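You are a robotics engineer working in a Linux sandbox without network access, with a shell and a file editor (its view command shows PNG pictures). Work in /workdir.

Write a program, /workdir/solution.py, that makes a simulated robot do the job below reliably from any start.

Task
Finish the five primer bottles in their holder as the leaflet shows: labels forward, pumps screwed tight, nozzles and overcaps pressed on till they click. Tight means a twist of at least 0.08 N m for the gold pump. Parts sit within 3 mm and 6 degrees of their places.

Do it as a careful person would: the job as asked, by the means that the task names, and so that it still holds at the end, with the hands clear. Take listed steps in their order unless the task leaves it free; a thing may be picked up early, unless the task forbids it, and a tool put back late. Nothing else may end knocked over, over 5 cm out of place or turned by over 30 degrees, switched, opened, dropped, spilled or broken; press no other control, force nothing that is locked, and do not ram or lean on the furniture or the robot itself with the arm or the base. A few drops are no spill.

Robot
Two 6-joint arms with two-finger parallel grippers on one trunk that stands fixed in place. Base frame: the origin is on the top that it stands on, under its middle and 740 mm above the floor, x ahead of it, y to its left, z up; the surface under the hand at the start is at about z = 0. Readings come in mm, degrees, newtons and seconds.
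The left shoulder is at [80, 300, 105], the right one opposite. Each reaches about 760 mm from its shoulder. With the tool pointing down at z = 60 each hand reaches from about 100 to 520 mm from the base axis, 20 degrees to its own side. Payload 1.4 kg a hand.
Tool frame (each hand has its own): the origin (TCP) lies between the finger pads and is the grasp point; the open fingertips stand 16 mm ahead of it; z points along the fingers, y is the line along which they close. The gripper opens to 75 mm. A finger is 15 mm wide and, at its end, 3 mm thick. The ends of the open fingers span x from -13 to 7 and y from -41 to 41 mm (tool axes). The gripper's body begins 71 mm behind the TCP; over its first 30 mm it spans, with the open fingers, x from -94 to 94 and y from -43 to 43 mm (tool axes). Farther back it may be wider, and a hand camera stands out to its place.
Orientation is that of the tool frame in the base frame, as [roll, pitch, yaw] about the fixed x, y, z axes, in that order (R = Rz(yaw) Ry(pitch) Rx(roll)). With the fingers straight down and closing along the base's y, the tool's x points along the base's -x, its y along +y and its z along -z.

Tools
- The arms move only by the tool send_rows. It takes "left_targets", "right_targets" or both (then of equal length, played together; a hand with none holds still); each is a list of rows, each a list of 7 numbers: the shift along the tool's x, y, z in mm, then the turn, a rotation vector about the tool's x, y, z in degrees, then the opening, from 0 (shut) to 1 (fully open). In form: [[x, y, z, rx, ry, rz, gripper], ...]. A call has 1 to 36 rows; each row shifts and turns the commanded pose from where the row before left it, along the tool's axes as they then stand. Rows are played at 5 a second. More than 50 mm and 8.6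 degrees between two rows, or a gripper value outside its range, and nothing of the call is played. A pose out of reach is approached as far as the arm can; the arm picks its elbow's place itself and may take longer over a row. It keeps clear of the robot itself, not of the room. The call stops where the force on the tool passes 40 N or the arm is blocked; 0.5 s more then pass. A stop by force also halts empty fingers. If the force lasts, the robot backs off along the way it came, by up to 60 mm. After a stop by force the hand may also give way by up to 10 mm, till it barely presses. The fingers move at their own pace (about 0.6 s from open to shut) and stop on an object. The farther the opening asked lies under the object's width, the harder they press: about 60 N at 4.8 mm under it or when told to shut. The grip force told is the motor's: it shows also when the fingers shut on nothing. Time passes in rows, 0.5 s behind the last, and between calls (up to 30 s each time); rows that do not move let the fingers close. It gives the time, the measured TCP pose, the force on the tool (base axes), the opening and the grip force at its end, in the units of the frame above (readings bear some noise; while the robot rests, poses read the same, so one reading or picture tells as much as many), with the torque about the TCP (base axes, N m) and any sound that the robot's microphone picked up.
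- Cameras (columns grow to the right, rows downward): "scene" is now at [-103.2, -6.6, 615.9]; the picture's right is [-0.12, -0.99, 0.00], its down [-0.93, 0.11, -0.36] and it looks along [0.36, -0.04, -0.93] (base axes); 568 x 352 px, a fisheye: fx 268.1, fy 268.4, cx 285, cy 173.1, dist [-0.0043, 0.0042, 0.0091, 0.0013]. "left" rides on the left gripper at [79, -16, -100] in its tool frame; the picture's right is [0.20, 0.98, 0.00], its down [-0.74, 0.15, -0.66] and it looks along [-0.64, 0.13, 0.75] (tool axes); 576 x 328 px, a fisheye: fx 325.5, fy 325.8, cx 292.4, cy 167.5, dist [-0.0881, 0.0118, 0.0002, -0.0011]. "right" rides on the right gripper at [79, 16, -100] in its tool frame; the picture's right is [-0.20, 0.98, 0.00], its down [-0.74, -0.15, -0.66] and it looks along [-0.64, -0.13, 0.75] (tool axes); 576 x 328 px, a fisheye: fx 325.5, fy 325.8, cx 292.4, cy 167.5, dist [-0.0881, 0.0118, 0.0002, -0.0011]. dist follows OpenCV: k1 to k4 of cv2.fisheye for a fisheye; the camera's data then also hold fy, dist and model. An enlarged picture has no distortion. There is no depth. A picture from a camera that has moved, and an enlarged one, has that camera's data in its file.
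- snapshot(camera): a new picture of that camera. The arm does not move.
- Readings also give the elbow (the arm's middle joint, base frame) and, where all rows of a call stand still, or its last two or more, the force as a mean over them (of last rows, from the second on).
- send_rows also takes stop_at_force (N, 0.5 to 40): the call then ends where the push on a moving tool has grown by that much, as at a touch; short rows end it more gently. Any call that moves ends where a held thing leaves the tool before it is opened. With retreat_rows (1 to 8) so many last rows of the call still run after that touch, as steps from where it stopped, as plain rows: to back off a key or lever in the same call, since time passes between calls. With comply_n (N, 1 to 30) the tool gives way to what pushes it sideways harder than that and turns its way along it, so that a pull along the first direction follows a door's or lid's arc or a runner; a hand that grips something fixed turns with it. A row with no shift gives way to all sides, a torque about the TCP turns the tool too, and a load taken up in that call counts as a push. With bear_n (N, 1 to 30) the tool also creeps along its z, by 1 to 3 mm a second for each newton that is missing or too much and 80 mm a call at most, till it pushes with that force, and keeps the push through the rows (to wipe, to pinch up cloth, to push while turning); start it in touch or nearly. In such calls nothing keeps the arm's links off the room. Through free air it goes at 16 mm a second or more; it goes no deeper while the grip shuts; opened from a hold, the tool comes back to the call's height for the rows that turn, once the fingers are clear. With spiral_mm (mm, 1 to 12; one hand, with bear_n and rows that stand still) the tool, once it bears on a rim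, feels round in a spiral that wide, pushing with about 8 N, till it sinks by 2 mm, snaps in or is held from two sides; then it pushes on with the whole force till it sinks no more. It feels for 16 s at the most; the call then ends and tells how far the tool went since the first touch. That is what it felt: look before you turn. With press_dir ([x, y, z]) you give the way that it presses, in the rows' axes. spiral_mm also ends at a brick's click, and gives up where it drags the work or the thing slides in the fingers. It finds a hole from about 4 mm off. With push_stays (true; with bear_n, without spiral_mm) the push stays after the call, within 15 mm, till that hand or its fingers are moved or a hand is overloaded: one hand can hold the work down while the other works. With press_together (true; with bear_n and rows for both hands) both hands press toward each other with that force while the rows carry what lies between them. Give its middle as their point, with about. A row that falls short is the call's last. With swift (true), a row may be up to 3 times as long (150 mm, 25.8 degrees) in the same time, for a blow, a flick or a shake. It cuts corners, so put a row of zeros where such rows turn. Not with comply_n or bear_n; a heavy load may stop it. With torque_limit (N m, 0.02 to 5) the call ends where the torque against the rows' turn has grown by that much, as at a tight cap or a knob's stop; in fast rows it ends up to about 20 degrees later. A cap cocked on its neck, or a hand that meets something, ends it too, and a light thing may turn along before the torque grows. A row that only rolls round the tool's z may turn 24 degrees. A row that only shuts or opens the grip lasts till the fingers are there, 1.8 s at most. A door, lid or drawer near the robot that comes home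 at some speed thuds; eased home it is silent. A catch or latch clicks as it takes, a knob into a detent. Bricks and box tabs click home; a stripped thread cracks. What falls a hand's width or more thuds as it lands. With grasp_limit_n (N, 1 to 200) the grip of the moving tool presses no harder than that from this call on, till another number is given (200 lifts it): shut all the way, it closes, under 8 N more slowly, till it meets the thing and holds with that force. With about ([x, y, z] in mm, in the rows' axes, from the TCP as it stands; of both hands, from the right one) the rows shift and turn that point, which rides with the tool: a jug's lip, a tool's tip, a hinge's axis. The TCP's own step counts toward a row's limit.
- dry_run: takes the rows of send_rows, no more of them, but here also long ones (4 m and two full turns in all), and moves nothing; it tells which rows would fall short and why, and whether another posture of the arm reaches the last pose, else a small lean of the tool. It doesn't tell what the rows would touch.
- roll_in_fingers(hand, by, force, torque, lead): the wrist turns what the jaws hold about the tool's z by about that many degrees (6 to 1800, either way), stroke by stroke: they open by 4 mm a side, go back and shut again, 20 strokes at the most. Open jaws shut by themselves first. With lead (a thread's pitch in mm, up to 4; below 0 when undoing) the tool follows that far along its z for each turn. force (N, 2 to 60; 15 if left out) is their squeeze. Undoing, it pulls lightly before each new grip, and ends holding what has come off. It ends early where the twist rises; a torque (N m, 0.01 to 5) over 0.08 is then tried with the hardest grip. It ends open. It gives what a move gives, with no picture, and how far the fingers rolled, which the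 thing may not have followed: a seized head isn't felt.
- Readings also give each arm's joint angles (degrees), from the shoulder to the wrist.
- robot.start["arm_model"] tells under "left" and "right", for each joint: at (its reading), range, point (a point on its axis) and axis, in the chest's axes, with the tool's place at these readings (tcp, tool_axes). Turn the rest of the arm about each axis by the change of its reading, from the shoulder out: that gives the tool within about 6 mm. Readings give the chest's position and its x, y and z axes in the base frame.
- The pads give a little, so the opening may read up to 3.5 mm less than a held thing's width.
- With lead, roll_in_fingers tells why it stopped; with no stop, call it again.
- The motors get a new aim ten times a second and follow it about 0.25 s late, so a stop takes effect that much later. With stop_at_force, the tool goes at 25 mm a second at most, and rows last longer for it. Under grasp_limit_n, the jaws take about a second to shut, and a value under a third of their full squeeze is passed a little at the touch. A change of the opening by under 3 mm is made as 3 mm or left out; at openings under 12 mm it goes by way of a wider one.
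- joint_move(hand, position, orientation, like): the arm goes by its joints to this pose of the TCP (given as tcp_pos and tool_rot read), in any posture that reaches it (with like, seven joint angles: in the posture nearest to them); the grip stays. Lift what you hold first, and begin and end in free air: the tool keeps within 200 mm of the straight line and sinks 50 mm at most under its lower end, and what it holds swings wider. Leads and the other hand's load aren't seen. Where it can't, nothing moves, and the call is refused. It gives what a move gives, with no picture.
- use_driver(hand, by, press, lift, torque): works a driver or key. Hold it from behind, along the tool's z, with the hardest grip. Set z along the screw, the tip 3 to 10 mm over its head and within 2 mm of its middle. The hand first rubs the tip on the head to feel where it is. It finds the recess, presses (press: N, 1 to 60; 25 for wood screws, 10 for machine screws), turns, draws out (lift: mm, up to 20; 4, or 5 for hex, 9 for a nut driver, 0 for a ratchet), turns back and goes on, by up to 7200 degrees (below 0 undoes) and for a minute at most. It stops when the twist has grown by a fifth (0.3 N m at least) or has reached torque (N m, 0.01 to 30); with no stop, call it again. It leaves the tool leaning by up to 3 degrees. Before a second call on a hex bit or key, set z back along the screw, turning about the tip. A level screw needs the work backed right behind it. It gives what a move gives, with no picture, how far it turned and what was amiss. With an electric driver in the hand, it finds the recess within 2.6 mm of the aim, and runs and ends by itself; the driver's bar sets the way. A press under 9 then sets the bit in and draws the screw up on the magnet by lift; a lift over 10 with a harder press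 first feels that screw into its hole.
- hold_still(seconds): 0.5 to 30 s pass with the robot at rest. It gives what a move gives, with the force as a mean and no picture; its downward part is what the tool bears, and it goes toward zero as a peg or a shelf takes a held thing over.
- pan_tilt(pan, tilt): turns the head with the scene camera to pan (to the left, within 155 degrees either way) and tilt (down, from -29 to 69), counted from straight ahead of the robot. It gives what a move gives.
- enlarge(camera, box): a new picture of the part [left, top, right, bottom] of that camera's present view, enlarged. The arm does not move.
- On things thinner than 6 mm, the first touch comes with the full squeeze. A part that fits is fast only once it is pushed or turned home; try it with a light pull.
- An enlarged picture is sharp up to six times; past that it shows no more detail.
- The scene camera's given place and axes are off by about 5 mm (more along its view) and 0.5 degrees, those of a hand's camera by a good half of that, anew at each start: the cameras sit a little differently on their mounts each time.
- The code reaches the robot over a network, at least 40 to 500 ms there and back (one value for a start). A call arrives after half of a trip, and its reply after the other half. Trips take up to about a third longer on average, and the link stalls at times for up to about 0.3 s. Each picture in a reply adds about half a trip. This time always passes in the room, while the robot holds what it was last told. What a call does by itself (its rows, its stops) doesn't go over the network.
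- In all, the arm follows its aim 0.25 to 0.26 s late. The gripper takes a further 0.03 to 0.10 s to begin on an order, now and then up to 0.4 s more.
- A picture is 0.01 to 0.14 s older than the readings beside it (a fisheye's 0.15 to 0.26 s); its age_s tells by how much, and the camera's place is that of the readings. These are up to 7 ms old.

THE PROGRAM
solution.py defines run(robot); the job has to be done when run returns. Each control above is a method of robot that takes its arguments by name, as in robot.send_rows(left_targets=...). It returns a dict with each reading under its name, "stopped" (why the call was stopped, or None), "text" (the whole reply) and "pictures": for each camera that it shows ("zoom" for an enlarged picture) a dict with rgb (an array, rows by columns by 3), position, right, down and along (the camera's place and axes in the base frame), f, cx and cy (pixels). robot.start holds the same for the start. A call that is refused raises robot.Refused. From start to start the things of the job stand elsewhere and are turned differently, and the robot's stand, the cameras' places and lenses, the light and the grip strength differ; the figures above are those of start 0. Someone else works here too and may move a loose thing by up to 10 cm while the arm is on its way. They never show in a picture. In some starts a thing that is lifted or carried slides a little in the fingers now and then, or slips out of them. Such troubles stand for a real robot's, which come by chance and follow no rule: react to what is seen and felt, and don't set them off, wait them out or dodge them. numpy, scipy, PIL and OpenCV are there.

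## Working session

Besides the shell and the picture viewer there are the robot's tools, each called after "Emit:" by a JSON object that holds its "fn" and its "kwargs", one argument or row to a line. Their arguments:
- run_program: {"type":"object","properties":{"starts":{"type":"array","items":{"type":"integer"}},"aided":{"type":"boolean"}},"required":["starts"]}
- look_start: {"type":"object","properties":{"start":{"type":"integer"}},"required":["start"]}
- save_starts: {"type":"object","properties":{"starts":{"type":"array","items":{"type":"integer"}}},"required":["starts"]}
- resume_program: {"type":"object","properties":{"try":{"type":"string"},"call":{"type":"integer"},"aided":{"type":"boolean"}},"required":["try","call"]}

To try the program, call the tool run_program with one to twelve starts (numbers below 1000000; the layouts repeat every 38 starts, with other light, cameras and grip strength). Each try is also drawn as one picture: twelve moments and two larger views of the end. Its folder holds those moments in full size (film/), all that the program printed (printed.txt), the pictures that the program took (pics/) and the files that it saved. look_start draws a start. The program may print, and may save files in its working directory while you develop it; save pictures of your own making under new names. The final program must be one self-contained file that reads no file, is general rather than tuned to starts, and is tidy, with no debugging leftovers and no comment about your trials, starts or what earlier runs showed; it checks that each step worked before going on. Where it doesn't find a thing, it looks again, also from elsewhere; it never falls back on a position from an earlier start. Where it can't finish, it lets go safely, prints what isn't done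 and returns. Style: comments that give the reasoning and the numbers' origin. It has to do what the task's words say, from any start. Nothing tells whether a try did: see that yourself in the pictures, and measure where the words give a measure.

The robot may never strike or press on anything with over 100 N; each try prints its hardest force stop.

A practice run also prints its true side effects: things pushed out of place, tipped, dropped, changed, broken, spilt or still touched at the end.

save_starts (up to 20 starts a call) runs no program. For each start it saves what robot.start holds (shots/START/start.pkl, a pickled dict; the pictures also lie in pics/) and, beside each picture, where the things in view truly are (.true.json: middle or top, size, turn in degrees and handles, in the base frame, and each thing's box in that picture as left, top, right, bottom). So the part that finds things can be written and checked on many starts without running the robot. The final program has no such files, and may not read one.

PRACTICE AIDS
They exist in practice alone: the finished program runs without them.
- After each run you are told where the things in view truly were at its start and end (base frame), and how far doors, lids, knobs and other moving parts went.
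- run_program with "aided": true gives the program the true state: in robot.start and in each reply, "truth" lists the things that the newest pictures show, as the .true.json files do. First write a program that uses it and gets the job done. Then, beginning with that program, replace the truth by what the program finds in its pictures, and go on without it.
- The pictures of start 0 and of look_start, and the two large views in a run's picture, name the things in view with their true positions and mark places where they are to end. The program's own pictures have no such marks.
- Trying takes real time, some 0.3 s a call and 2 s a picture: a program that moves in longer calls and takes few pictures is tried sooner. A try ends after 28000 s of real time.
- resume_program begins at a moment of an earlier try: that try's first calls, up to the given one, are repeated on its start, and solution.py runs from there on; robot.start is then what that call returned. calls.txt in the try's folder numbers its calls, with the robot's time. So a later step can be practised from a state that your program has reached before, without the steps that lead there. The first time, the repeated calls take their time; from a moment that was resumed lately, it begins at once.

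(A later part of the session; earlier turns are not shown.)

```bash
cd /workdir/dev; cat src/p7_survey.py
```

```text
# ======================================================================================
# Finding the bench's fittings
# ======================================================================================

def slab(xs, ys, zs):
    return box(xs, ys, zs, "other", traced=False)


# What else is there, with a little to spare: these count from the holder's middle ...
FITTINGS = [[slab((-90, 165), (-720, -495), (0, 75)), slab((110, 420), (-900, -495), (0, 350))],  # tester stand
            [slab((425, 600), (-900, 700), (0, 900))], [slab((-600, 600), (620, 800), (0, 900))]]  # wall, shelves
# ... and these from the base: the head's pole and the arms' feet.
SHAPES["pole"] = [lathe([(53, 0), (53, 45)], "robot"),
                  Piece([(x + dx, y, z) for x, z in ((5, 0), (-185, 600))
                         for dx in (-42, 42) for y in (-38, 38)], "robot")]
SHAPES["foot"] = [slab((-37, 36), (-101, 101), (0, 8))]
# The leaflet is a board that leans back by 26 degrees; its frame lies in the middle of its foot.
SHAPES["leaflet"] = [
    Piece(apply(turn("y", 26), list(itertools.product((0, 4), (-210, 210), (0, 306)))), "white"),
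    Piece([(x, y, z) for x, z in ((6, 0), (175, 0), (140, 272)) for y in (-208, 208)], "other", traced=False)]


def top_view(views, colours, xs, ys, z):
    """How much each point of a grid at that height has one of these colours, in the view that says most."""
    points = np.stack([*np.meshgrid(xs, ys, indexing="ij"), np.full((len(xs), len(ys)), z)], -1)
    result = np.zeros(points.shape[:2], np.float32)
    for view in views:
        pixels = view.project(points)
        result = np.maximum(result, view.shows(pixels) * sum(sample(view.likeness(c), pixels) for c in colours))
    return result


def find_holder(views):
    """The holder is the slate bar of its size with none of that colour round it."""
    xs, ys = np.arange(120, 520, 2.0), np.arange(-560, 620, 2.0)
    dark = top_view(views, ("slate", "black"), xs, ys, HOLDER_TOP - 3)
    inside, around = (cv2.boxFilter(dark, -1, size, normalize=False, borderType=cv2.BORDER_CONSTANT)
                      for size in ((151, 33), (171, 53)))
    i, j = np.unravel_index((2 * inside - around).argmax(), dark.shape)
    return Thing("holder", shift(xs[i], ys[j]))


def find_leaflet(views, holder):
    """Its foot is the place behind the holder where the bench turns white over the board's width."""
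    xs, ys = holder.pose[0, 3] + np.arange(150, 330, 2.0), holder.pose[1, 3] + np.arange(-400, 500, 2.0)
    white = cv2.boxFilter(top_view(views, ("white",), xs, ys, 0), -1, (210, 7), borderType=cv2.BORDER_CONSTANT)
    rise = white[8:] - white[:-8]
    i, j = np.unravel_index(rise.argmax(), rise.shape)
    leaflet = Thing("leaflet", shift(xs[i + 4], ys[j]))
    leaflet.pose = Fit(views, leaflet, [], (5, 8, 0.01, 0.01, 0.5, 3), reach=14, pivot=leaflet.pose[:3, 3]).pose
    return leaflet


# ======================================================================================
# Finding the parts
# ======================================================================================

# The patch by which a part is first noticed: its colour, its size and its height in the part.
PATCHES = {colour: (colour, 42.0, 36.0) for colour in COLOURS}
PATCHES.update(pump=("gold", 24.0, 63.0), nozzle=("white", 16.0, 7.0), overcap=("dark", 28.0, 15.0))
KINDS = {**dict.fromkeys(COLOURS, 1), "pump": 5, "nozzle": 5, "overcap": 5}
BENCH_FRONT = -40.0
SURE = 0.78  # a match's quality; labels, tabs and shadows that happen to look like a part get up to about 0.67


def patch_map(view, kind):
    likeness = view.likeness(PATCHES[kind][0])
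    if kind in COLOURS:  # bridge the label, which is 23 mm high
        size = int(14 * view.scale(view.on_level(view.size / 2, 0))) * 2 + 1
        return cv2.morphologyEx(likeness, cv2.MORPH_CLOSE, np.ones((size, size)))
    return np.clip(likeness / 1.5 - 1.5, 0, 1) if kind == "overcap" else likeness


def patches(view, kind):
    """Pixels at which the view has a patch of that kind's colour and size."""
    size = PATCHES[kind][1] * view.scale(view.on_level(view.size / 2, 0))
    skip = max(int(size / 12), 1)
    image = cv2.blur(patch_map(view, kind), (skip, skip))[::skip, ::skip]
    inner, outer = (cv2.GaussianBlur(image, (0, 0), share * size / skip) for share in (0.22, 0.7))
    standing_out = inner - 0.8 * outer
    peaks = (standing_out == cv2.dilate(standing_out, np.ones((7, 7)))) & (standing_out > 0.15)
    return np.argwhere(peaks)[:, ::-1] * float(skip)


def in_sight(eye, points, things):
    """Which of these points none of the things hides from eye."""
    reach, free = norm(points - eye, axis=1), np.ones(len(points), bool)
    for _, _, hits in first_hits(eye, unit(points - eye), things):
        free &= hits > reach
    return free


def unhidden(view, points, others):
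    """Which of these points the view shows."""
    in_field = view.shows(view.project(points)) & (view.depth(points) > 20)
    return in_field & in_sight(view.eye, points, others + view.robot_parts)


def quality_of(view, part, fit, others):
    """From 0 to 1: how well outline and colour agree with the part, and how much of it shows."""
    whole = Outline(view, part, [], free=True)
    showing = fit.seen * whole.total / max(len(whole.points), 1)
    main = part.pieces[0]
    inside = apply(part.pose, main.middle + np.vstack([(main.corners[::3] - main.middle) * k for k in (0.4, 0.75)]))
    inside = inside[unhidden(view, inside, others)]
    filled = sample(patch_map(view, part.kind), view.project(inside)).mean() if len(inside) else 0.0
    score = fit.score
    if part.kind == "nozzle" and score > 0.4:  # its shaded side is as bright as the wood, so go by colour
        contrast = Outline(view, part, others).contrast(np.zeros((1, 1, 2)), 2 * view.scale(part.middle))
        score = np.clip(contrast / 0.6, 0, 1).sum() / max(len(contrast), 1)
    return score * min(showing + 0.25, 1) * min(filled / 0.45, 1)


def rest_poses(kind, odd):
    """The usual or the odd ways in which such a part rests, with its patch over the origin.

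    Each comes with whether something has to prop the part up for it.
    """
    def tipped(tilt, floor=0.0):
        pose = turn("y", tilt) @ shift(z=-PATCHES[kind][2])
        pose = raised(pose, floor - Thing(kind, pose).corners()[:, 2].min())
        yaws = np.arange(0, 360, 10) if tilt else np.arange(0, 90 if kind in COLOURS else 1, 12)
        return [(each @ turn("z", spin), floor > 0 or tilt % 90 > 0)
                for each in turn("z", yaws) @ pose for spin in ((0, 90) if kind in COLOURS else (0,))]

    if not odd:
        return tipped(90 if kind == "pump" else 0)
    if kind == "pump":  # its tube leans on the holder, or its head has slid into a pocket
        return tipped(110) + tipped(128, POCKET_FLOOR) + tipped(90, HOLDER_TOP)
    if kind == "overcap":  # it is too wide to stay on the holder's ledge
        return tipped(90)
    in_pocket = tipped(0, POCKET_FLOOR) + tipped(55) + tipped(72) + tipped(110) if kind in COLOURS else []
    return tipped(90) + tipped(0, HOLDER_TOP) + tipped(90, HOLDER_TOP) + in_pocket


def tell_ends(view, part, others):
    """A nozzle's or overcap's outline is much the same either way round; its open end shows as a dark hole."""
    length = 2 * part.local_middle[2]
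    other_way = part.pose @ shift(z=length) @ turn("x", 180)
    top_shown, foot_shown = sorted((part.pose, other_way), key=lambda pose: -pose[:3, 2] @ (view.eye - part.middle))
    slant = angle_between(top_shown[:3, 2], view.eye - apply(top_shown, (0, 0, length)))

    def face(*radii):
        return apply(top_shown, np.vstack([ring(radius, length, n=12) for radius in radii]))

    def brightness(points, percentile=50):
        return np.percentile(sample(view.rgb, view.project(points)).mean(1), percentile) + 0.1

    if slant > 62 or not unhidden(view, face(2, 6), others).all():
        return
    if part.kind == "nozzle":  # a hole is at most 0.8 times as bright as the ring round it, a top at least 0.95
        is_open, sure = brightness(face(1, 2, 3), 12) < 0.85 * brightness(face(5.6)), True
    else:
        # The inside is at most 0.04 times as bright as the bench, unless the camera looks right
        # down it. The glossy top has 0.3, but only 0.07 where it mirrors the hand.
        share = brightness(face(2, 4.5, 7)) / brightness(ring(32, 0, *part.middle[:2]), 65)
        is_open, sure = share < 0.055, share < 0.04 or share > 0.25
    part.pose, part.ends_known = foot_shown if is_open else top_shown, sure


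def label_evidence(view, bottle, others):
    """Above 0 if the view shows labels where the bottle's pose has them, below 0 if they are on the other two sides.

    Across a label's upper and lower edge ln(RGB) changes by 0.5 or more, on a bare side by 0.15 at the most.
    """
    evidence = 0.0
    for k in range(4):
        side = bottle.pose @ turn("z", 90 * k)
        inner, outer = (apply(side, [(17.3, y, z) for y in range(-10, 11, 4) for z in heights])
                        for heights in ((30.2, 47.6), (24.7, 53.1)))
        shown = unhidden(view, inner, others) & unhidden(view, outer, others)
        if shown.sum() >= 4 and angle_between(side[:3, 0], view.eye - inner.mean(0)) < 78:
            inside, outside = (np.log(sample(view.rgb, view.project(points[shown])) + 4) for points in (inner, outer))
            evidence += (-1) ** k * min(norm(np.median(inside - outside, 0)) - 0.3, 0.3)
    return evidence


def tell_way_round(view, part, others):
    """Correct what the outline alone hardly shows."""
    if part.kind in COLOURS and label_evidence(view, part, others) < 0:
        part.pose = part.pose @ turn("z", 90)
    elif part.kind in ("nozzle", "overcap") and not part.ends_known:
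        tell_ends(view, part, others)


def match(view, kind, pixel, others, odd):
    """The part of that kind that best explains the patch at pixel, with its quality; or None."""
    guesses = []
    guess = Thing(kind, np.eye(4))
    for pose, propped in rest_poses(kind, odd):
        height = apply(pose, (0, 0, PATCHES[kind][2]))[2]
        patch = view.on_level(pixel, height)
        guess = guess.at(shift(*patch[:2]) @ pose)
        if gaps(apply(guess.pose, guess.skin), 0.0, others) < 12 if propped else gaps(patch[None], 0.0, others) > 0:
            score, pixels = best_shift(view, guess, others, 0.25 * PATCHES[kind][1] * view.scale(patch))
            guesses.append((score, guess.at(shift(*view.on_level(pixel + pixels, height) - patch) @ guess.pose)))
    best = None
    for score, guess in sorted(guesses, key=lambda each: -each[0])[:3]:
        if score > 0.15:
            tilt = 6.0 if odd and PATCHES[kind][2] > 30 else 0.3  # the long ones may lean on something
            fit = Fit([view], guess, others, (4, 4, 0.3, tilt, tilt, 8), reach=5)
            part = guess.at(fit.pose)
            part.quality = quality_of(view, part, fit, others)
            if best is None or part.quality > best.quality:
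                best = part
    if best:
        tell_way_round(view, best, others)
    return best


def overlap(a, b):
    """Whether two things reach into each other by more than measuring can explain."""
    def cores(thing):
        return apply(thing.pose, np.vstack([piece.middle + (piece.corners[::5] - piece.middle) * k
                                            for piece in thing.pieces for k in (0, 0.5)]))
    return a.distance(cores(b)).min() < -1.5 or b.distance(cores(a)).min() < -1.5


def unexplained(view, kind, pixel, others, odd):
    """Whether a patch lies over the bench and belongs to none of the others."""
    height = 40.0 if odd else 13.0 if kind == "pump" else PATCHES[kind][2]
    patch, bench = view.on_level(pixel[None], height), view.on_level(pixel[None], 0.0)
    return (patch[0, 0] > BENCH_FRONT and unhidden(view, patch, others)[0]
            and unhidden(view, bench, [other for other in others if other.kind == kind])[0])


def find_parts(views, wanted, known, odd=False):
    """The parts that the views show besides the known things; wanted tells how many of each kind are sought."""
    sought = [(view, kind, pixel) for kind, count in wanted.items() if count > 0
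              for view in views for pixel in patches(view, kind)]
    parts = []
    for least in (SURE, 0.65):  # the sure ones first, as they may hide some of the others
        others = known + parts
        matches = [match(view, kind, pixel, others, odd) for view, kind, pixel in sought
                   if sum(part.kind == kind for part in parts) < wanted[kind]
                   and unexplained(view, kind, pixel, others, odd)]
        for part in sorted(filter(None, matches), key=lambda each: -each.quality):
            trace("match", part)
            if (part.quality > least and sum(other.kind == part.kind for other in parts) < wanted[part.kind]
                    and not any(overlap(part, other) for other in parts + [k for k in known if k.kind in KINDS])):
                parts.append(part)
    return parts


def head_views(rig, holder):
    """The head camera's enlarged views of all the bench on which parts may lie."""
    views = []
    for y in holder.pose[1, 3] + np.array([410, 150, -110, -370]):
        rig.turn_head(0.8 * heading((380, y)), 56)
        views += [rig.look(None, ring(195, 20, x, y, n=8)) for x in (140, 460)]
    return views


class Search:
    """Keeps the odds that a missing part lies at each place, and takes a hand's camera where they are best."""

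    def __init__(self, rig, holder):
        self.rig = rig
        xs, ys = np.arange(0, 421 + holder.pose[0, 3] - 20, 20.0), holder.pose[1, 3] + np.arange(-480, 581, 20.0)
        cells = np.array([(x, y, 10.0) for x in xs for y in ys])
        bodies = rig.things + [arm.body()[1] for arm in rig.arms]
        self.cells = cells[gaps(cells[:, None], 0.0, bodies) > 5]
        self.odds = np.ones(len(self.cells))

    def note(self, views):
        """A part is seldom missed in plain view, but more often where it seems to touch something."""
        for offsets, factor in ((ring(10, 0, n=4), 0.25), (np.vstack([ring(22, 0, n=4), ring(22, 22, n=4)]), 0.1)):
            shown = [np.all([unhidden(view, self.cells + offset, self.rig.things) for offset in offsets], axis=0)
                     for view in views]
            self.odds[np.any(shown, axis=0)] *= factor

    def near(self, part, distance):
        return norm(self.cells[:, :2] - part.middle[:2], axis=1) < distance

    def look(self):
        count, dice = 250, self.rig.dice
        targets = self.cells[dice.choice(len(self.cells), count, p=self.odds / self.odds.sum())]
        yaw, slant, distance = dice.uniform((-180, 0, 250), (180, 35, 380), (count, 3)).T
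        sight = hand_pose(targets, yaw, slant)
        eyes = targets - sight[:, :3, 2] * distance[:, None]
        options = []
        for arm in self.rig.arms:
            poses = hand_pose(eyes, yaw, slant - 27)  # at 27 degrees to the fingers the camera sees past their tips
            poses[:, :3, 3] -= poses[:, :3, :3] @ arm.mount[:3, 3]
            q = arm.inverse(poses)
            for k in np.flatnonzero(arm.room(q) > 3)[:25]:
                if lowest(arm, q[k]) > OVER_PARTS and clearance(arm, q[k:k + 1], FULL_OPENING)[0] > 30:
                    near = norm(self.cells - targets[k], axis=1) < 0.3 * distance[k]
                    free = in_sight(eyes[k], self.cells[near], self.rig.things + [arm.body()[1]])
                    field = ring(0.4 * distance[k], 10, *targets[k, :2])
                    options.append((self.odds[near][free].sum(), arm, q[k], field))
        for _, arm, q, field in sorted(options, key=lambda each: -each[0])[:6]:
            try:
                take_turn(arm)
                arm.opening = FULL_OPENING
                travel(arm, q)
            except Trouble:
                continue
            return [self.rig.look(arm, field)]
        return []


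def survey(rig, holder, wanted, urgent, former):
    """Find the wanted loose parts afresh: with the head's camera, then with the hands' for the rest.

    The search goes on for longer while one of the urgent kinds is missing. former tells where the
    parts were before, if they have been found before; some may have fallen since.
    """
    for arm in rig.arms:
        park(arm)
    views = head_views(rig, holder)
    rig.things = [thing for thing in rig.things if thing.kind != "leaflet"] + [find_leaflet(views, holder)]
    wanted, unsure, search = dict(wanted), [], Search(rig, holder)

    def is_near(part, others):
        return any(other.kind == part.kind and norm(other.middle - part.middle) < 15 for other in others)

    def accept(part):
        if wanted[part.kind] > 0 and not any(overlap(part, other) for other in rig.things if other.kind in KINDS):
            rig.things.append(part)
            wanted[part.kind] -= 1

    def take_stock(views, odd_kinds):
        """A doubtful match draws the search there, and counts only if nothing better turns up."""
        search.note(views)
        for odd in (False, True):
            sought = {kind: count for kind, count in wanted.items() if kind in odd_kinds or not odd}
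            for part in find_parts(views, sought, rig.things, odd):
                if part.quality > SURE:
                    accept(part)
                else:
                    if sum(is_near(part, [other]) for other in unsure) < 2:
                        search.odds[search.near(part, 35)] = 10
                    unsure.append(part)

    take_stock(views, KINDS if former else ["pump"])
    for part in former:
        if not is_near(part, rig.things):
            search.odds *= 1 + 6 * search.near(part, 45) + 3 * search.near(part, 120)
    for look in range(32):
        if any(count for kind, count in wanted.items() if look < 14 or kind in urgent):
            take_stock(search.look(), KINDS if former or look > 4 else ["pump"])
    for part in sorted(unsure, key=lambda each: -each.quality):
        accept(part)
```

```bash
cd /workdir/dev; cat src/p9_handling.py
```

```text
# ======================================================================================
# Taking a part and putting it down
# ======================================================================================

def look_at(arm, point, radius=62.0):
    """A close view; a field of this size is still sharp, yet does not resolve the glossy rims."""
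    return arm.rig.look(arm, around(point, radius))


def measure(view, thing, others, reach, spread, twists=(0.0,), pivot=None):
    """A thing's pose in a view, if it lies within reach mm of where it was thought to be."""
    starts = (thing.pose, locate(view, thing, others, reach, twists))
    fit = max((Fit([view], thing, others, spread, reach=7, pivot=pivot, start=start) for start in starts),
              key=lambda each: each.score)
    trace("measure", view, thing, fit, others)
    if fit.score < 0.55 or fit.count < 25 or fit.seen < 0.2 * (thing.kind in KINDS):
        raise Trouble(f"the {thing.kind} is not where it should be")
    return fit.pose


def remeasure(view, part, others, reach):
    """Measure a loose part anew. The bench fixes its height and tilt."""
    twists = (0, -7, 7) if part.kind in COLOURS or not stands(part) else (0,)
    on_bench = part.corners()[:, 2].min() < 4 and not 0.1 < abs(part.axis[2]) < 0.99
    rest = (0.7, 0.4, 0.4) if on_bench else (3, 4, 4)
    part.pose = measure(view, part, others, reach, (reach, reach, *rest, 8), twists)


def inspect(arm, part):
    """Measure the part with the hand's camera, and also those that the fingers have to pass."""
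    view = look_at(arm, part.middle, 74)
    others = arm.rig.besides(part)
    try:
        remeasure(view, part, others, 12.0)
    except Trouble:  # it may have been pushed, or rest otherwise than it seemed from afar
        found = [each for odd in (False, True) for each in find_parts([view], {part.kind: 1}, others, odd)]
        if found:
            part.pose, part.ends_known = max(found, key=lambda each: each.quality).pose, False
        remeasure(view, part, others, 4.0 if found else 36.0)
    tell_way_round(view, part, others)
    for other in others:
        if other.kind in KINDS and other.distance(apply(part.pose, part.skin)).min() < 35:
            with contextlib.suppress(Trouble):
                remeasure(view, other, arm.rig.besides(other), 4.0)


def slid_poses(view, part, others, axes, pivot):
    """The likeliest few poses of a part that may have slid and swung between the pads."""
    slides, found = np.array([(x, 0, z) for x in range(-16, 17) for z in range(-8, 23)]) @ axes.T, []
    for tilt in range(-48, 49, 4):
        guess = part.at(moved(part.pose, np.r_[0, 0, 0, tilt * axes[:, 1]], pivot))
        outline = Outline(view, guess, others, count=120, plain=True)
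        if len(outline.points) > 10:
            scores = outline.agreement(view.project(outline.points[:, None] + slides) - outline.pixels[:, None])
            found.append((scores.max(), shift(*slides[scores.argmax()]) @ guess.pose))
    return [pose for _, pose in sorted(found, key=lambda each: -each[0])[:6]]


def measure_hold(arm, view):
    """Measure how the held part sits. The pads centre it and keep it square to them, but it may slide."""
    part, axes = arm.held, arm.pose[:3, :3]
    pivot, others = part.point(arm.grip.height), arm.rig.besides(part)

    def fitted(pose, spread):
        return Fit([view], part.at(pose), others, spread, reach=7, axes=axes, pivot=pivot, plain=True)

    fit = fitted(part.pose, (1.5, 0.3, 1.5, 0.7, 3, 1.5))
    if (not fit.count or in_sight(view.eye, apply(part.pose, part.skin), others).mean() < 0.4) and holds(arm, arm.grip):
        return  # something stands before it; it is measured again before it is let go
    if fit.score < 0.9:
        # The wide search may find something by chance, so it has to match clearly better.
        fits = [fitted(pose, (2, 0.3, 2, 0.7, 4, 1.5)) for pose in slid_poses(view, part, others, axes, pivot)]
        fit = max([fit] + fits, key=lambda each: each.score - 0.06 * (each is not fit))
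    trace("hold", view, part, fit, others)
    if fit.score < 0.65:
        raise Trouble(f"the {part.kind} is not in the fingers as it should be")
    part.pose, arm.hold = fit.pose, inv(arm.pose) @ fit.pose


def holds(arm, grip):
    """The pads give a little, so the opening reads up to 3.5 mm less than the part's width."""
    return max(grip.width - 4.5, 1.0) < arm.width < grip.width + 1.5


def vantage(move):
    """The tool's pose from which to measure the part: right before the grasp or, if it is hidden there, near that."""
    arm, part, T = move.arm, move.part, move.part.pose @ inv(move.hold)
    points, others = apply(part.pose, part.skin), arm.rig.besides(part)
    best, most = None, 0.25
    for yaw, swing in sorted(itertools.product(range(-180, 180, 30), range(-60, 61, 20)), key=norm):
        pose = moved(T, (0, 0, 0, 0, 0, yaw), T[:3, 3]) @ turn("y", swing)
        pose = drawn_back(pose, HOVER + min(norm((yaw, swing)), 60))
        if yaw == swing == 0 or rate(arm, [pose[None]], move.grip.opening)[0] > 3:
            shown = in_sight((pose @ arm.mount)[:3, 3], points, others).mean()
            if shown > 0.6:
                return pose
            if shown > most:
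                best, most = pose, shown + 0.1
    if best is None:
        raise NoWay(f"the {part.kind} is hidden from all sides")
    return best


def approach(moves):
    """Bring the hand before the part for the first of these moves that the arm can make. Gives that, or None."""
    failed = collections.defaultdict(list)
    for move in moves:
        arm, T = move.arm, move.part.pose @ inv(move.hold)
        if len(failed[arm]) < 40 and not any(abs(arm.inverse(T) - q).max() < 7 for q in failed[arm]):
            take_turn(arm)
            arm.opening = move.grip.opening
            try:
                travel(arm, arm.inverse(vantage(move)), onward=[drawn_back(T, HOVER), drawn_back(T, -3)])
                return move
            except NoWay:
                failed[arm].append(arm.inverse(T))
    return None


def grasp(move):
    """Go in from before the part, and shut the fingers on it."""
    arm, part, grip = move.arm, move.part, move.grip
    T = part.pose @ inv(move.hold)
    if norm(twist_of(inv(arm.pose) @ T)[3:]) > 15:
        travel(arm, arm.inverse(drawn_back(T, HOVER)))
    steer(arm, drawn_back(T, 35), 1.5)
    steer(arm, T, 0.8)
    set_opening(arm, 0.0, grasp_limit_n=grip.squeeze)
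    trace("gripped", arm)
    if not holds(arm, grip):
        raise Trouble(f"the fingers did not get hold of the {part.kind}")
    hold = inv(arm.pose) @ part.pose
    hold[1, 3] -= apply(hold, (0, 0, grip.height))[1]
    arm.held, arm.grip, arm.hold = part, grip, aligned(hold, hold[:3, 2] * (1, 0, 1), apply(hold, (0, 0, grip.height)))


def still_suits(move):
    """Measure the part from close by, and tell whether the move can be made as planned."""
    arm, part = move.arm, move.part
    believed = part.at(part.pose)
    inspect(arm, part)
    if 6 < norm(part.middle - believed.middle) < 15:
        steer(arm, shift(*part.middle - believed.middle) @ arm.pose, 3.0)
        inspect(arm, part)
    change = motion_between(believed.pose, part.pose, believed.middle)
    return (norm(change[:3]) < 15 and norm(change[3:]) < 60
            and rate_grasps(arm, part, move.grip, (part.pose @ inv(move.hold))[None])[0] > -1)


def pick(move):
    arm = move.arm
    grasp(move)
    find_aim(arm)
    go_through(arm, line(arm.pose, arm.forward(reachable(arm, lifted(arm, arm.pose))), 10.0))
    measure_hold(arm, look_at(arm, move.part.middle))


def let_go(arm, height):
    """Open a little and draw back straight up."""
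    opening, arm.held = min(arm.width + 12, FULL_OPENING), None
    set_opening(arm, opening)
    rise(arm, height)


def bring(arm, goals, height):
    """Carry the held part to that height over the first of these goals that the arm can get to."""
    for goal in goals[:12]:
        T = goal @ inv(arm.hold)
        with contextlib.suppress(NoWay):
            travel(arm, reachable(arm, raised(T, height)), onward=[raised(T, -3)])
            return goal
    raise Trouble(f"the {arm.held.kind} cannot be brought there as it is held")


def put_down(arm, wished=()):
    """Put the held part on the bench: in the wished pose if there is one, else wherever there is room."""
    part = arm.held
    others = sorted(rests(arm, part, arm.grip, arm.hold, free_spots(arm.rig)), key=lambda each: -each[0])
    T = bring(arm, [*wished, *(pose for _, pose in others)], 35) @ inv(arm.hold)
    try:
        measure_hold(arm, look_at(arm, part.middle))
    finally:  # a part that cannot be made out is lowered all the same, by feel
        T = raised(T, max(-apply(T @ arm.hold, part.skin)[:, 2].min(), 2 - lowest(arm, arm.inverse(T))))
        try:
            steer(arm, raised(T, 5), 1.5)
            go_through(arm, line(arm.pose, raised(T, -1), 3.0))
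        except Blocked:
            relax(arm)
        let_go(arm, 35)
    part.pose = come_to_rest(part, part.pose).pose


# ======================================================================================
# Fitting the parts
# ======================================================================================

# The height of each part's lower end over the bottle's, once it is home; measured in pictures.
SEATS = {"pump": 9.75, "nozzle": 89.5, "overcap": 79.3}
PUMP_LOOSE, THREAD_PITCH = 16.2, 3.2  # an unscrewed pump rests on the thread, two turns higher


def stack_pieces(colour, count):
    """What shows of a bottle and the parts on it; count is 1 for the bare bottle."""
    body, neck, mouth, *labels = SHAPES[colour]
    _, ledge, stem, _, _, nozzle, overcap = (piece.raised(SEATS[kind]) for kind in SEATS for piece in SHAPES[kind])
    # The collar's side mirrors the bottle, so only its upper rim makes a sure edge.
    collar = [lathe([(12.45, 52.3), (12.45, 67)], "gold", traced=False).raised(SEATS["pump"]),
              lathe([(12.5, 66), (12.5, 68.8), (12.1, 69.2)], "gold").raised(SEATS["pump"])]
    tops = [neck, mouth], [*collar, ledge, stem], [*collar, ledge, nozzle], [*collar, overcap]
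    return [body, *labels, *tops[count - 1]]


def carry_over(arm, base, seat):
    """Carry the held part to just above its seat on base. Gives the seat, turned as suits the arm best."""
    # A pump may be let go a little early, as it drops the rest of the way.
    goals, scores = seatings(arm, arm.held, arm.hold, seat, base, least_gap=-2.0 if arm.held.kind == "pump" else 0.0)
    order = np.argsort(-scores)
    return bring(arm, goals[order[scores[order] > -1]], STROKES[arm.held.kind] + 16)


class Fitting:
    """Brings a part to its seat on base, which is the holder or a bottle in it."""

    def __init__(self, arm, part, base, seat):
        self.arm, self.part, self.base, self.seat = arm, part, base, seat
        self.error = np.eye(4)  # by which base and seat seem to be displaced, to the arm as it now stands
        self.stroke = STROKES[part.kind]

    def tool(self, height):
        """The tool's pose that holds the part so high over its seat."""
        return raised(self.error @ self.seat @ inv(self.arm.hold), height)

    def height(self):
        return self.part.pose[2, 3] - (self.error @ self.seat)[2, 3]

    def find_base(self, view, pivot):
        """Measure where base seems to be. Tells whether it is seen there; if not, what is known so far has to do."""
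        try:
            seen = measure(view, self.base.at(self.error @ self.base.pose), self.arm.rig.besides(self.base),
                           4, (2, 2, 1, 0.3, 0.3, 0.7), pivot=pivot)
        except Trouble:
            return False
        self.error = seen @ inv(self.base.pose)
        return True

    def find_on_seat(self):
        """Measure the part, which is not held and should be on its seat; gives its twist from there."""
        part = self.part
        part.pose = self.error @ self.seat
        pivot = part.point(GRIPS[part.kind][0].height)
        view = look_at(self.arm, pivot, 75)
        self.find_base(view, pivot)
        others = self.arm.rig.besides(part, self.base) + [self.base.at(self.error @ self.base.pose)]
        part.pose = measure(view, part.at(self.error @ self.seat), others, 8, (0.7, 0.7, 6, 2, 2, 3), pivot=pivot)
        return twist_of(inv(self.error @ self.seat) @ part.pose)

    def is_home(self, tolerance):
        """Look whether the part, which has been let go, is within so many mm of its seat."""
        off = self.find_on_seat()
        trace("seated", off)
        return norm(off[:3]) < tolerance and norm(off[3:]) < 6

    def line_up(self, look_height, *heights, lead=0.0):
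        """Look from look_height, and then bring the part to these heights, true to the axis at lead over its end.

        Part and base are measured in one picture, so that what is left of the arm's errors drops out.
        Tells whether base was seen in its place.
        """
        arm, part, entry = self.arm, self.part, apply(self.seat, (0, 0, self.stroke))
        steer(arm, self.tool(look_height), 4.0)
        view = look_at(arm, (entry + part.middle) / 2, 55 + part.radius * 0.8)
        measure_hold(arm, view)
        found = self.find_base(view, entry)
        for height in heights:
            steer(arm, self.tool(height), 0.9 if part.kind == "pump" else 0.6, point=apply(arm.hold, (0, 0, lead)))
        return found

    def lower(self):
        """Aim up to 6 mm past the seat. The arm gives by 1 to 3 mm for each newton, so the force grows gently."""
        arm, start = self.arm, self.height()
        heights = np.linspace(start, -6, int((start + 6) / 3.5) + 2)[1:]
        for some in np.array_split(heights, max(len(heights) // 3, 1)):
            reply = arm.rig.play({arm: aims_for(arm, [self.tool(height) for height in some])})
            trace("push", some[-1], self.height(), reply[arm.name + "_ft_force"][2], 0)
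            if reply["stopped"] or reply[arm.name + "_ft_force"][2] > 12:
                break
        relax(arm)

    def insert(self):
        """Lower the held bottle or pump till it rests on its seat, and let go."""
        for _ in range(3):
            self.line_up(self.stroke + 13, self.stroke + 4)
            with contextlib.suppress(Blocked):
                if self.part.kind == "pump":  # the thin tube finds its way, but the collar has little play
                    self.line_up(20, 14, lead=52)
                self.lower()
                if abs(self.height()) < 4:
                    return let_go(self.arm, 30)
            relax(self.arm)
        raise Trouble(f"the {self.part.kind} does not go in")

    def press(self, wary=False):
        """Press the held nozzle or overcap till it snaps on, which takes 10 to 19 N. Tells whether it did.

        Under the load the wrist gives way sideways, too, so each stride aims anew at the axis. With the
        gears' flex, the part seems 2 mm over its seat at 10 N, and 3 to 6 mm past it when it snaps. One
        that rests on a rim stays 2.7 mm higher, and would tip from 14 N on; wary stops before that.
        """
        arm, snaps, free_lead = self.arm, self.arm.rig.snaps, self.arm.lead
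        try:
            for _ in range(30):
                reply = arm.rig.play({arm: aims_for(arm, line(arm.pose, self.tool(self.height() - 4.5), 3.0))})
                arm.lead, force = inverse(arm.side, arm.aim) - arm.read_q, reply[arm.name + "_ft_force"][2]
                trace("push", norm((self.part.pose - self.error @ self.seat)[:2, 3]) * 10, self.height(), force, arm.rig.snaps - snaps)
                most = 10 if wary and self.height() > 2.8 else 26
                if arm.rig.snaps > snaps or reply["stopped"] or force > most or self.height() < -8:
                    break
            return arm.rig.snaps > snaps
        finally:
            arm.lead = free_lead
            relax(arm)

    def press_on(self):
        """Press the held nozzle or overcap on, and let go. Tells whether it snapped.

        One that has entered takes the bottle along as it rises. So it is let go unless it is known
        not to have entered: because it has tipped in the fingers, or the bottle has stayed down.
        """
        self.line_up(self.stroke + 13, self.stroke + 4, 7.5)  # either one meets the pump 6.3 mm over its seat
        missed = False
        try:
            for _ in range(4):
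                if self.press(wary=True):
                    return True
                if not self.line_up(14, 10, 7.5):
                    return self.press()
            missed = True
            raise Trouble(f"the {self.part.kind} does not find its way on")
        finally:
            if not missed and angle_between(self.part.axis, UP) < 15:
                let_go(self.arm, 25)


class Screwing:
    """Screws a pump down from above, stroke by stroke.

    The fingers stand 44 mm off the wrist's axis, so the whole arm has to go round with them.
    """

    FINGERTIPS = 67.0  # over the bottle's lower end: on the collar, loose or tight, and clear of the shoulder
    OPENING = 50.0  # on their way back the fingers stray by up to 8 mm

    def __init__(self, rig, stack, pump):
        self.rig, self.stack, self.pump = rig, stack, pump
        self.point = stack.point(self.FINGERTIPS)
        self.arm = self.first = self.span = None

    def pose(self, angle):
        """The tool's pose so far, clockwise, from where a stroke begins."""
        return hand_pose(self.point, self.first - angle, np.zeros_like(angle)) @ shift(z=-16)

    def turned(self):
        return (self.first - heading(-self.arm.pose[:3, 0]) + 60) % 360 - 60

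    def strokes(self):
        """The strokes for which there is room, as (arm, first heading, span); the long and roomy ones first."""
        self.first, runs = 0.0, []
        poses = self.pose(np.arange(0, 360, 5.0))
        for arm in self.rig.arms:
            scores = rate(arm, [poses, raised(poses, 8)], self.OPENING, [self.stack, self.pump])
            for first, count in itertools.product(range(0, 72, 2), range(7, 42, 4)):
                worst = scores[(first + np.arange(count)) % 72].min()
                if worst > 0:
                    worth = count + 2 * min(worst, 9) + 6 * (not arm.parked)
                    runs.append((worth, arm, -5.0 * first, 5.0 * (count - 1)))
        return [run[1:] for run in sorted(runs, key=lambda run: -run[0])]

    def approach(self):
        for self.arm, self.first, self.span in self.strokes()[:60:3]:
            take_turn(self.arm)
            self.arm.opening = self.OPENING
            with contextlib.suppress(NoWay):
                travel(self.arm, reachable(self.arm, raised(self.pose(0), 42)),
                       onward=self.pose(np.linspace(0, self.span + 3, 7)))
                return
        raise Trouble("no hand has room to turn the pump")

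    def swing(self, to, sink=0.0, **options):
        angles = np.linspace(self.turned(), to, int(abs(to - self.turned()) / 7.5) + 2)[1:]
        poses = [raised(self.pose(angle), -sink * (1 + angle / 360 * THREAD_PITCH / 2)) for angle in angles]
        self.arm.lead = np.zeros(6)  # it changes all along the stroke
        return self.rig.play({self.arm: aims_for(self.arm, poses)}, **options)["stopped"]

    def run(self):
        self.approach()
        arm = self.arm
        fitting = Fitting(arm, self.pump, self.stack, raised(self.stack.pose, SEATS["pump"]))
        fitting.find_base(look_at(arm, self.stack.point(60), 70), self.point)
        self.point = apply(fitting.error, self.point)
        steer(arm, arm.forward(reachable(arm, raised(self.pose(0), 25))), 1.5)
        # The twist passes 0.08 N m some 30 degrees before a hard stop. A stop at 0.3 N m is well
        # above the wrist's friction, and counts once a fresh grip meets it again.
        total, stops = 0.0, 0
        while stops < 2:
            if total > 1500:
                raise Trouble("the pump does not get tight")
            steer(arm, self.pose(0), 0.9)
            set_opening(arm, 0.0, grasp_limit_n=35.0)
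            if not holds(arm, GRIPS["pump"][0]):
                raise Trouble("the fingers did not get hold of the pump's collar")
            stopped = self.swing(self.span, sink=2.0, torque_limit=0.3)
            trace("stroke", self.turned(), stopped)
            if stopped and "torque" not in stopped:
                raise Trouble("the hand was stopped while it turned the pump")
            stops = stops + 1 if stopped else 0
            total += max(self.turned(), 40)
            set_opening(arm, self.OPENING)
            find_aim(arm)
            if stops < 2 and self.swing(0.0):
                raise Trouble("the hand was stopped on its way back round the pump")
        rise(arm, 35)
        if total < 500 and fitting.find_on_seat()[2] > 2.5:  # it takes two turns from where it rests
            raise Trouble("the pump is stuck before it is down")
```

```bash
cd /workdir/dev; cat src/pa_job.py
```

```text
# ======================================================================================
# The job
# ======================================================================================

STEPS = ("bottle", "pump", "nozzle", "overcap")  # the leaflet's order: all five of each in turn
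MOST_STEPS = 120    # twenty are needed if no part has to be put aside or turned over
MOST_SETBACKS = 12  # in a row, with no part gone home in between


class Job:
    def __init__(self, robot):
        self.rig = Rig(robot)
        self.holder = None
        self.counts = [0] * 5     # how many parts are home at each pocket, from the left
        self.stacks = [None] * 5  # each bottle with these parts, as one thing
        self.doubtful = []        # pockets at which a part may have been left on its seat, but not home
        self.stale = True         # whether the loose parts have to be looked for
        self.setbacks = 0         # since the last part went home
        self.tried = []           # the moves that were begun and did not bring a part home
        self.checks_left = 2      # of the row of bare bottles

    # ---- what is where

    def kind_for(self, pocket):
        return STEPS[self.counts[pocket]] if self.counts[pocket] else COLOURS[pocket]

    def open_pockets(self):
        return [k for k, count in enumerate(self.counts) if count == min(self.counts)]

    def base(self, pocket):
        return self.stacks[pocket] or self.holder

    def floor(self, pocket):
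        return self.holder.pose @ shift(0, PITCH * (2 - pocket), POCKET_FLOOR)

    def seat(self, pocket):
        """Where the pocket's next part is to be let go."""
        return raised(self.floor(pocket), {**SEATS, "pump": PUMP_LOOSE}.get(self.kind_for(pocket), 0.0))

    def loose(self, *kinds):
        """The loose parts of these kinds (or of all), from the left."""
        parts = [thing for thing in self.rig.things if thing.kind in (kinds or KINDS)]
        return sorted(parts, key=lambda part: -part.middle[1])

    def record(self, pocket, part):
        """The part is home, and from now on one with its bottle."""
        self.counts[pocket] += 1
        stack = Thing("stack", self.floor(pocket), stack_pieces(COLOURS[pocket], self.counts[pocket]))
        self.rig.things = self.rig.besides(part, self.stacks[pocket]) + [stack]
        self.stacks[pocket], self.doubtful, self.setbacks = stack, [], 0

    def find_fittings(self, pan, tilt):
        """Find the fixed things with the head turned so. Gives a calibration on them, or None."""
        rig = self.rig
        rig.head_error = np.eye(4)
        rig.turn_head(pan, tilt)
        view = rig.look(None, slab((200, 400), (-430, 530), (0,)).corners)
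        self.holder = holder = find_holder([view])
        holder.pose = Fit([view], holder, [], (10, 10, 0.01, 0.01, 0.01, 3), reach=8).pose
        rack = Thing("rack", holder.pose @ shift(60, -240))  # the two are bolted down together
        rig.things = [holder, rack, Thing("pole", np.eye(4))]
        rig.things += [Thing("foot", shift(*arm_base(arm.side))) for arm in rig.arms]
        rig.things += [Thing("other", holder.pose, pieces) for pieces in FITTINGS]
        calibration = Calibration(rig, [holder, rack])
        for pan in (30, 0, -30):
            rig.turn_head(pan, tilt)
            calibration.sight(None, rig.look(None, np.vstack([holder.corners(), rack.corners()])))
        rig.things.append(find_leaflet([view], holder))
        return calibration if len(calibration.sightings) > 1 else None

    def prepare(self):
        """Find the fixed things, and calibrate both arms and all cameras on them."""
        self.rig.play({arm: arm.aims_along([PARKED]) for arm in self.rig.arms})
        calibration = self.find_fittings(0, 58) or self.find_fittings(20, 52) or self.find_fittings(-20, 64)
        if calibration is None:
            raise Trouble("the holder is not to be seen")
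        for arm in self.rig.arms:
            calibration.run(arm)
            park(arm)

    def take_stock(self):
        """Forget where the loose parts were, and find them afresh."""
        former = self.loose()
        self.rig.things = self.rig.besides(*former)
        wanted = collections.Counter(kind for pocket, colour in enumerate(COLOURS)
                                     for kind in (colour, *STEPS[1:])[self.counts[pocket]:])
        survey(self.rig, self.holder, wanted, [self.kind_for(pocket) for pocket in self.open_pockets()], former)
        self.stale = False
        trace("stock", self)

    # ---- choosing the next move

    @contextlib.contextmanager
    def holder_filled(self):
        """For planning: as if all bottles stood in the holder."""
        things, stacks = self.rig.things, self.stacks
        self.stacks = [stack or Thing("stack", self.floor(k), SHAPES[COLOURS[k]]) for k, stack in enumerate(stacks)]
        self.rig.things = self.rig.besides(*stacks) + self.stacks
        try:
            yield
        finally:
            self.rig.things, self.stacks = things, stacks

    def wiser(self, moves):
        """These moves, with those marked down that take or fit a part like one that has been tried in vain."""
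        def doubt(move, other):
            grasp_twist = twist_of(move.hold @ inv(move.part.pose) @ other.part.pose @ inv(other.hold))
            if norm(grasp_twist[:3]) < 25 and norm(grasp_twist[3:]) < 25:
                return 0.5
            same_task = (move.arm, move.part.kind, move.pocket) == (other.arm, other.part.kind, other.pocket)
            same_lean = move.hold[:3, 2] @ other.hold[:3, 2] > 0.98
            return 0.75 if same_task and same_lean and move.pocket is not None else 1.0

        return [move._replace(score=move.score * np.prod([doubt(move, other) for other in self.tried]))
                for move in moves]

    def direct(self, part, pocket, known, without=()):
        seat, base = self.seat(pocket), self.base(pocket)
        return self.wiser(direct_moves(self.rig.arms, part, seat, base, pocket, known, without))

    def relays(self, part, pockets=()):
        """Moves that put the part elsewhere, judged also by how well it can be fitted at pockets from there."""
        moves, verdicts, known = [], {}, {}
        for move in sorted(self.wiser(relay_moves(self.rig.arms, part)), key=lambda move: -move.score):
            resting = come_to_rest(part, move.goal)
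            way = resting.pose[:2, 0 if stands(resting) else 2] * (part.kind in COLOURS or not stands(resting))
            key = (*np.round(resting.middle / 30), *np.round(way * 2), round(resting.axis[2]))
            if key not in verdicts and len(verdicts) < 40 and sum(score > EASY for score in verdicts.values()) < 5:
                onward = [each.score for pocket in pockets for each in self.direct(resting, pocket, known, [part])]
                if part.kind != "pump" and not stands(resting):
                    onward.append(0.7 * righting(self.rig.arms, part, resting, known))
                verdicts[key] = max(onward, default=0.0) if pockets else ease(self.rig.arms, resting, [part])
            moves.append(move._replace(score=jointly(move.score, max(verdicts.get(key, 0.0), 0.5))))
        return moves

    def in_the_way(self):
        """Parts that lie on the holder, or so near to it that its bottles would hem them in."""
        for part in self.loose():
            footprint = apply(inv(self.holder.pose), part.corners() * (1, 1, 0) + 5 * UP)
            gap = self.holder.pieces[0].distance(footprint).min()
            if gap < -2:
                yield part
            elif gap < 80 and part.kind not in COLOURS and min(self.counts) == 0:
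                with self.holder_filled():
                    later = ease(self.rig.arms, part)
                if later < FAIR and ease(self.rig.arms, part) > 1.25 * later:
                    yield part

    def hindrances(self, part):
        """The loose parts without which this one would be easier to take."""
        near = sorted(self.loose(), key=lambda other: other.distance(apply(part.pose, part.skin)).min())
        near, before = [other for other in near if other is not part][:5], ease(self.rig.arms, part)
        for count in range(1, len(near) + 1):
            if before < FAIR and ease(self.rig.arms, part, near[:count]) > before + 2:
                return near[:count][::-1]
        return []

    def ways_to_free(self, part, moves):
        """Lists of moves: the fair ones among these, those that make room round the part, and the rest."""
        yield [move for move in moves if move.score >= FAIR]
        for other in self.hindrances(part):
            yield self.relays(other)
        yield [move for move in moves if move.score < FAIR]

    def options(self):
        """Lists of possible moves, those that are preferred first."""
        for part in self.in_the_way():
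            yield from self.ways_to_free(part, self.relays(part))
        pockets, known, moves = self.open_pockets(), {}, collections.defaultdict(list)
        # Parts from the left go to pockets on the left, so that mostly one arm reaches both.
        pairs = sorted((abs(rank - order) * (part.kind not in COLOURS), order, rank, part, pocket)
                       for order, pocket in enumerate(pockets)
                       for rank, part in enumerate(self.loose(self.kind_for(pocket))))
        for *_, part, pocket in pairs:
            direct = self.direct(part, pocket, known)
            yield [move for move in direct if move.score >= EASY]
            moves[part] += [move for move in direct if move.score < EASY]
        for part in moves:  # a second grasp has its risks, too
            relays = self.relays(part, [pocket for *_, other, pocket in pairs if other is part][:2])
            moves[part] += [move._replace(score=0.75 * move.score) for move in relays]
            yield [move for move in moves[part] if move.score >= FAIR]
        for part in moves:
            yield from self.ways_to_free(part, [move for move in moves[part] if move.score < FAIR])

    def approach(self, moves):
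        """The best of these moves that can be made, or None."""
        return approach(sorted(moves, key=lambda move: -move.score + 0.5 * move.arm.parked))

    # ---- doing it

    def find_on_seat(self, pocket):
        """Look from a few sides whether the pocket's next part sits on its seat, and if so, get it home."""
        part, base = Thing(self.kind_for(pocket), self.seat(pocket)), self.base(pocket)
        self.rig.things = self.rig.besides(*(other for other in self.loose() if overlap(other, part))) + [part]
        grip = GRIPS[part.kind][0]
        moves = [Move(score, arm, part, grip, hold, part.pose, pocket) for arm in self.rig.arms
                 for group in grasps(arm, part, grip) for score, hold in group if abs(hold[0, 2]) < 0.45]
        for _ in range(3):
            move = self.approach(moves)
            if move is None:
                break
            fitting = Fitting(move.arm, part, base, move.goal)
            try:
                fitting.find_on_seat()
            except Trouble:
                moves = [other for other in moves if angle_between(other.hold[1, :3], move.hold[1, :3]) > 50]
            else:
                return self.finish(move, fitting)
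        self.rig.things.remove(part)

    def finish(self, move, fitting):
        """See to it that a part that sits on its seat is home."""
        part, self.doubtful = move.part, [move.pocket]
        if part.kind in COLOURS:
            if not fitting.is_home(3.5):
                self.doubtful = []
                raise Trouble(f"the {part.kind} bottle does not sit in its pocket")
        elif part.kind == "pump":
            Screwing(self.rig, fitting.base, part).run()
        else:  # it may have snapped on before, and then stays silent
            grasp(move)
            try:
                fitting.press()
            finally:
                let_go(move.arm, 25)
            if not fitting.is_home(4.5):  # it has had twice the force that it needs, unless it sits askew
                raise Trouble(f"the {part.kind} is not all the way down")
        self.record(move.pocket, part)

    def fit(self, move):
        """Bring the held part home."""
        base = self.base(move.pocket)
        fitting = Fitting(move.arm, move.part, base, carry_over(move.arm, base, move.goal))
        self.doubtful = [move.pocket]
        if move.part.kind not in ("nozzle", "overcap"):
            fitting.insert()
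            self.finish(move, fitting)
        elif fitting.press_on() and fitting.is_home(2.2):  # a loose nozzle stands 3 mm higher or more
            self.record(move.pocket, move.part)
        else:
            raise Trouble(f"the {move.part.kind} did not snap on")

    def looks_right(self, stack):
        """Whether the head's camera sees the bottle with its parts where it should stand, label forward."""
        others = self.rig.besides(stack)
        for tilt in (55, 45):
            self.rig.turn_head(heading(stack.middle), tilt)
            view = self.rig.look(None, around(stack.middle, 110))
            with contextlib.suppress(Trouble):
                seen = stack.at(measure(view, stack, others, 4, (2, 2, 2, 0.5, 0.5, 1)))
                trace("label", label_evidence(view, seen, others))
                if norm(seen.middle - stack.middle) < 7 and label_evidence(view, seen, others) > 0:
                    return True
        return False

    def check_bottles(self):
        """Before the pumps go on, a bottle that does not look right can still count as loose again."""
        self.free_hands()
        self.checks_left -= 1
        for pocket, stack in enumerate(self.stacks):
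            if not self.looks_right(stack):
                self.rig.things.remove(stack)
                self.stacks[pocket], self.counts[pocket] = None, 0
        if min(self.counts) == 0:
            raise Trouble("a bottle does not stand in its pocket with its label forward")
        self.checks_left = 0

    def step(self):
        """Get one part home, or at least nearer to that."""
        trace("step", self)
        if self.doubtful:
            return self.find_on_seat(self.doubtful.pop())
        if self.counts == [1] * 5 and self.checks_left:
            self.check_bottles()
        if self.stale:
            self.take_stock()
        move = next(filter(None, map(self.approach, self.options())), None)
        if move is None:
            self.doubtful = self.open_pockets()
            raise Trouble(f"no {STEPS[min(self.counts)]} can be taken")
        trace("move", self, move, move.pocket)
        self.tried.append(move._replace(part=move.part.at(move.part.pose)))
        if still_suits(move):
            pick(move)
            if move.pocket is None:
                put_down(move.arm, [move.goal])
            else:
                self.fit(move)
                self.tried.pop()

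    def free_hands(self):
        """Put down what a hand still holds, and draw both arms back."""
        for arm in self.rig.arms:
            if not arm.parked:
                relax(arm)
                if arm.held and holds(arm, arm.grip):
                    self.doubtful = []
                    with contextlib.suppress(Trouble):
                        rise(arm, max(OVER_PARTS - arm.held.corners()[:, 2].min(), 5))
                    put_down(arm)
                else:
                    with contextlib.suppress(Trouble):
                        let_go(arm, 30)
                park(arm)

    def work(self):
        for _ in range(MOST_STEPS):
            if min(self.counts) == len(STEPS) or self.setbacks > MOST_SETBACKS:
                return
            try:
                if self.stale:
                    self.free_hands()
                self.step()
            except Exception as trouble:  # whatever went wrong, the hands must not stay as they are
                print(f"Looking again, as {trouble}.")
                trace("trouble", self, trouble)
                self.setbacks += 1
                self.stale = True

    def report(self):
        faults = [f"the {colour} bottle " + (f"has no {STEPS[count]}" if count else "is not in the holder")
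                  for colour, count in zip(COLOURS, self.counts) if count < len(STEPS)]
        faults += [f"the {colour} bottle does not look right" for colour, stack in zip(COLOURS, self.stacks)
                   if stack and not self.looks_right(stack)]
        faults += [f"the {arm.name} hand is not clear" for arm in self.rig.arms if not arm.parked]
        print("Not done: " + "; ".join(faults) + "." if faults else "All five bottles are finished.")

    def run(self):
        try:
            self.prepare()
        except Exception as trouble:
            print(f"Cannot begin, as {trouble}.")
        else:
            self.work()
        self.wind_up()

    def wind_up(self):
        for _ in range(3):
            with contextlib.suppress(Trouble):
                self.free_hands()
        self.report()


def run(robot):
    Job(robot).run()
```

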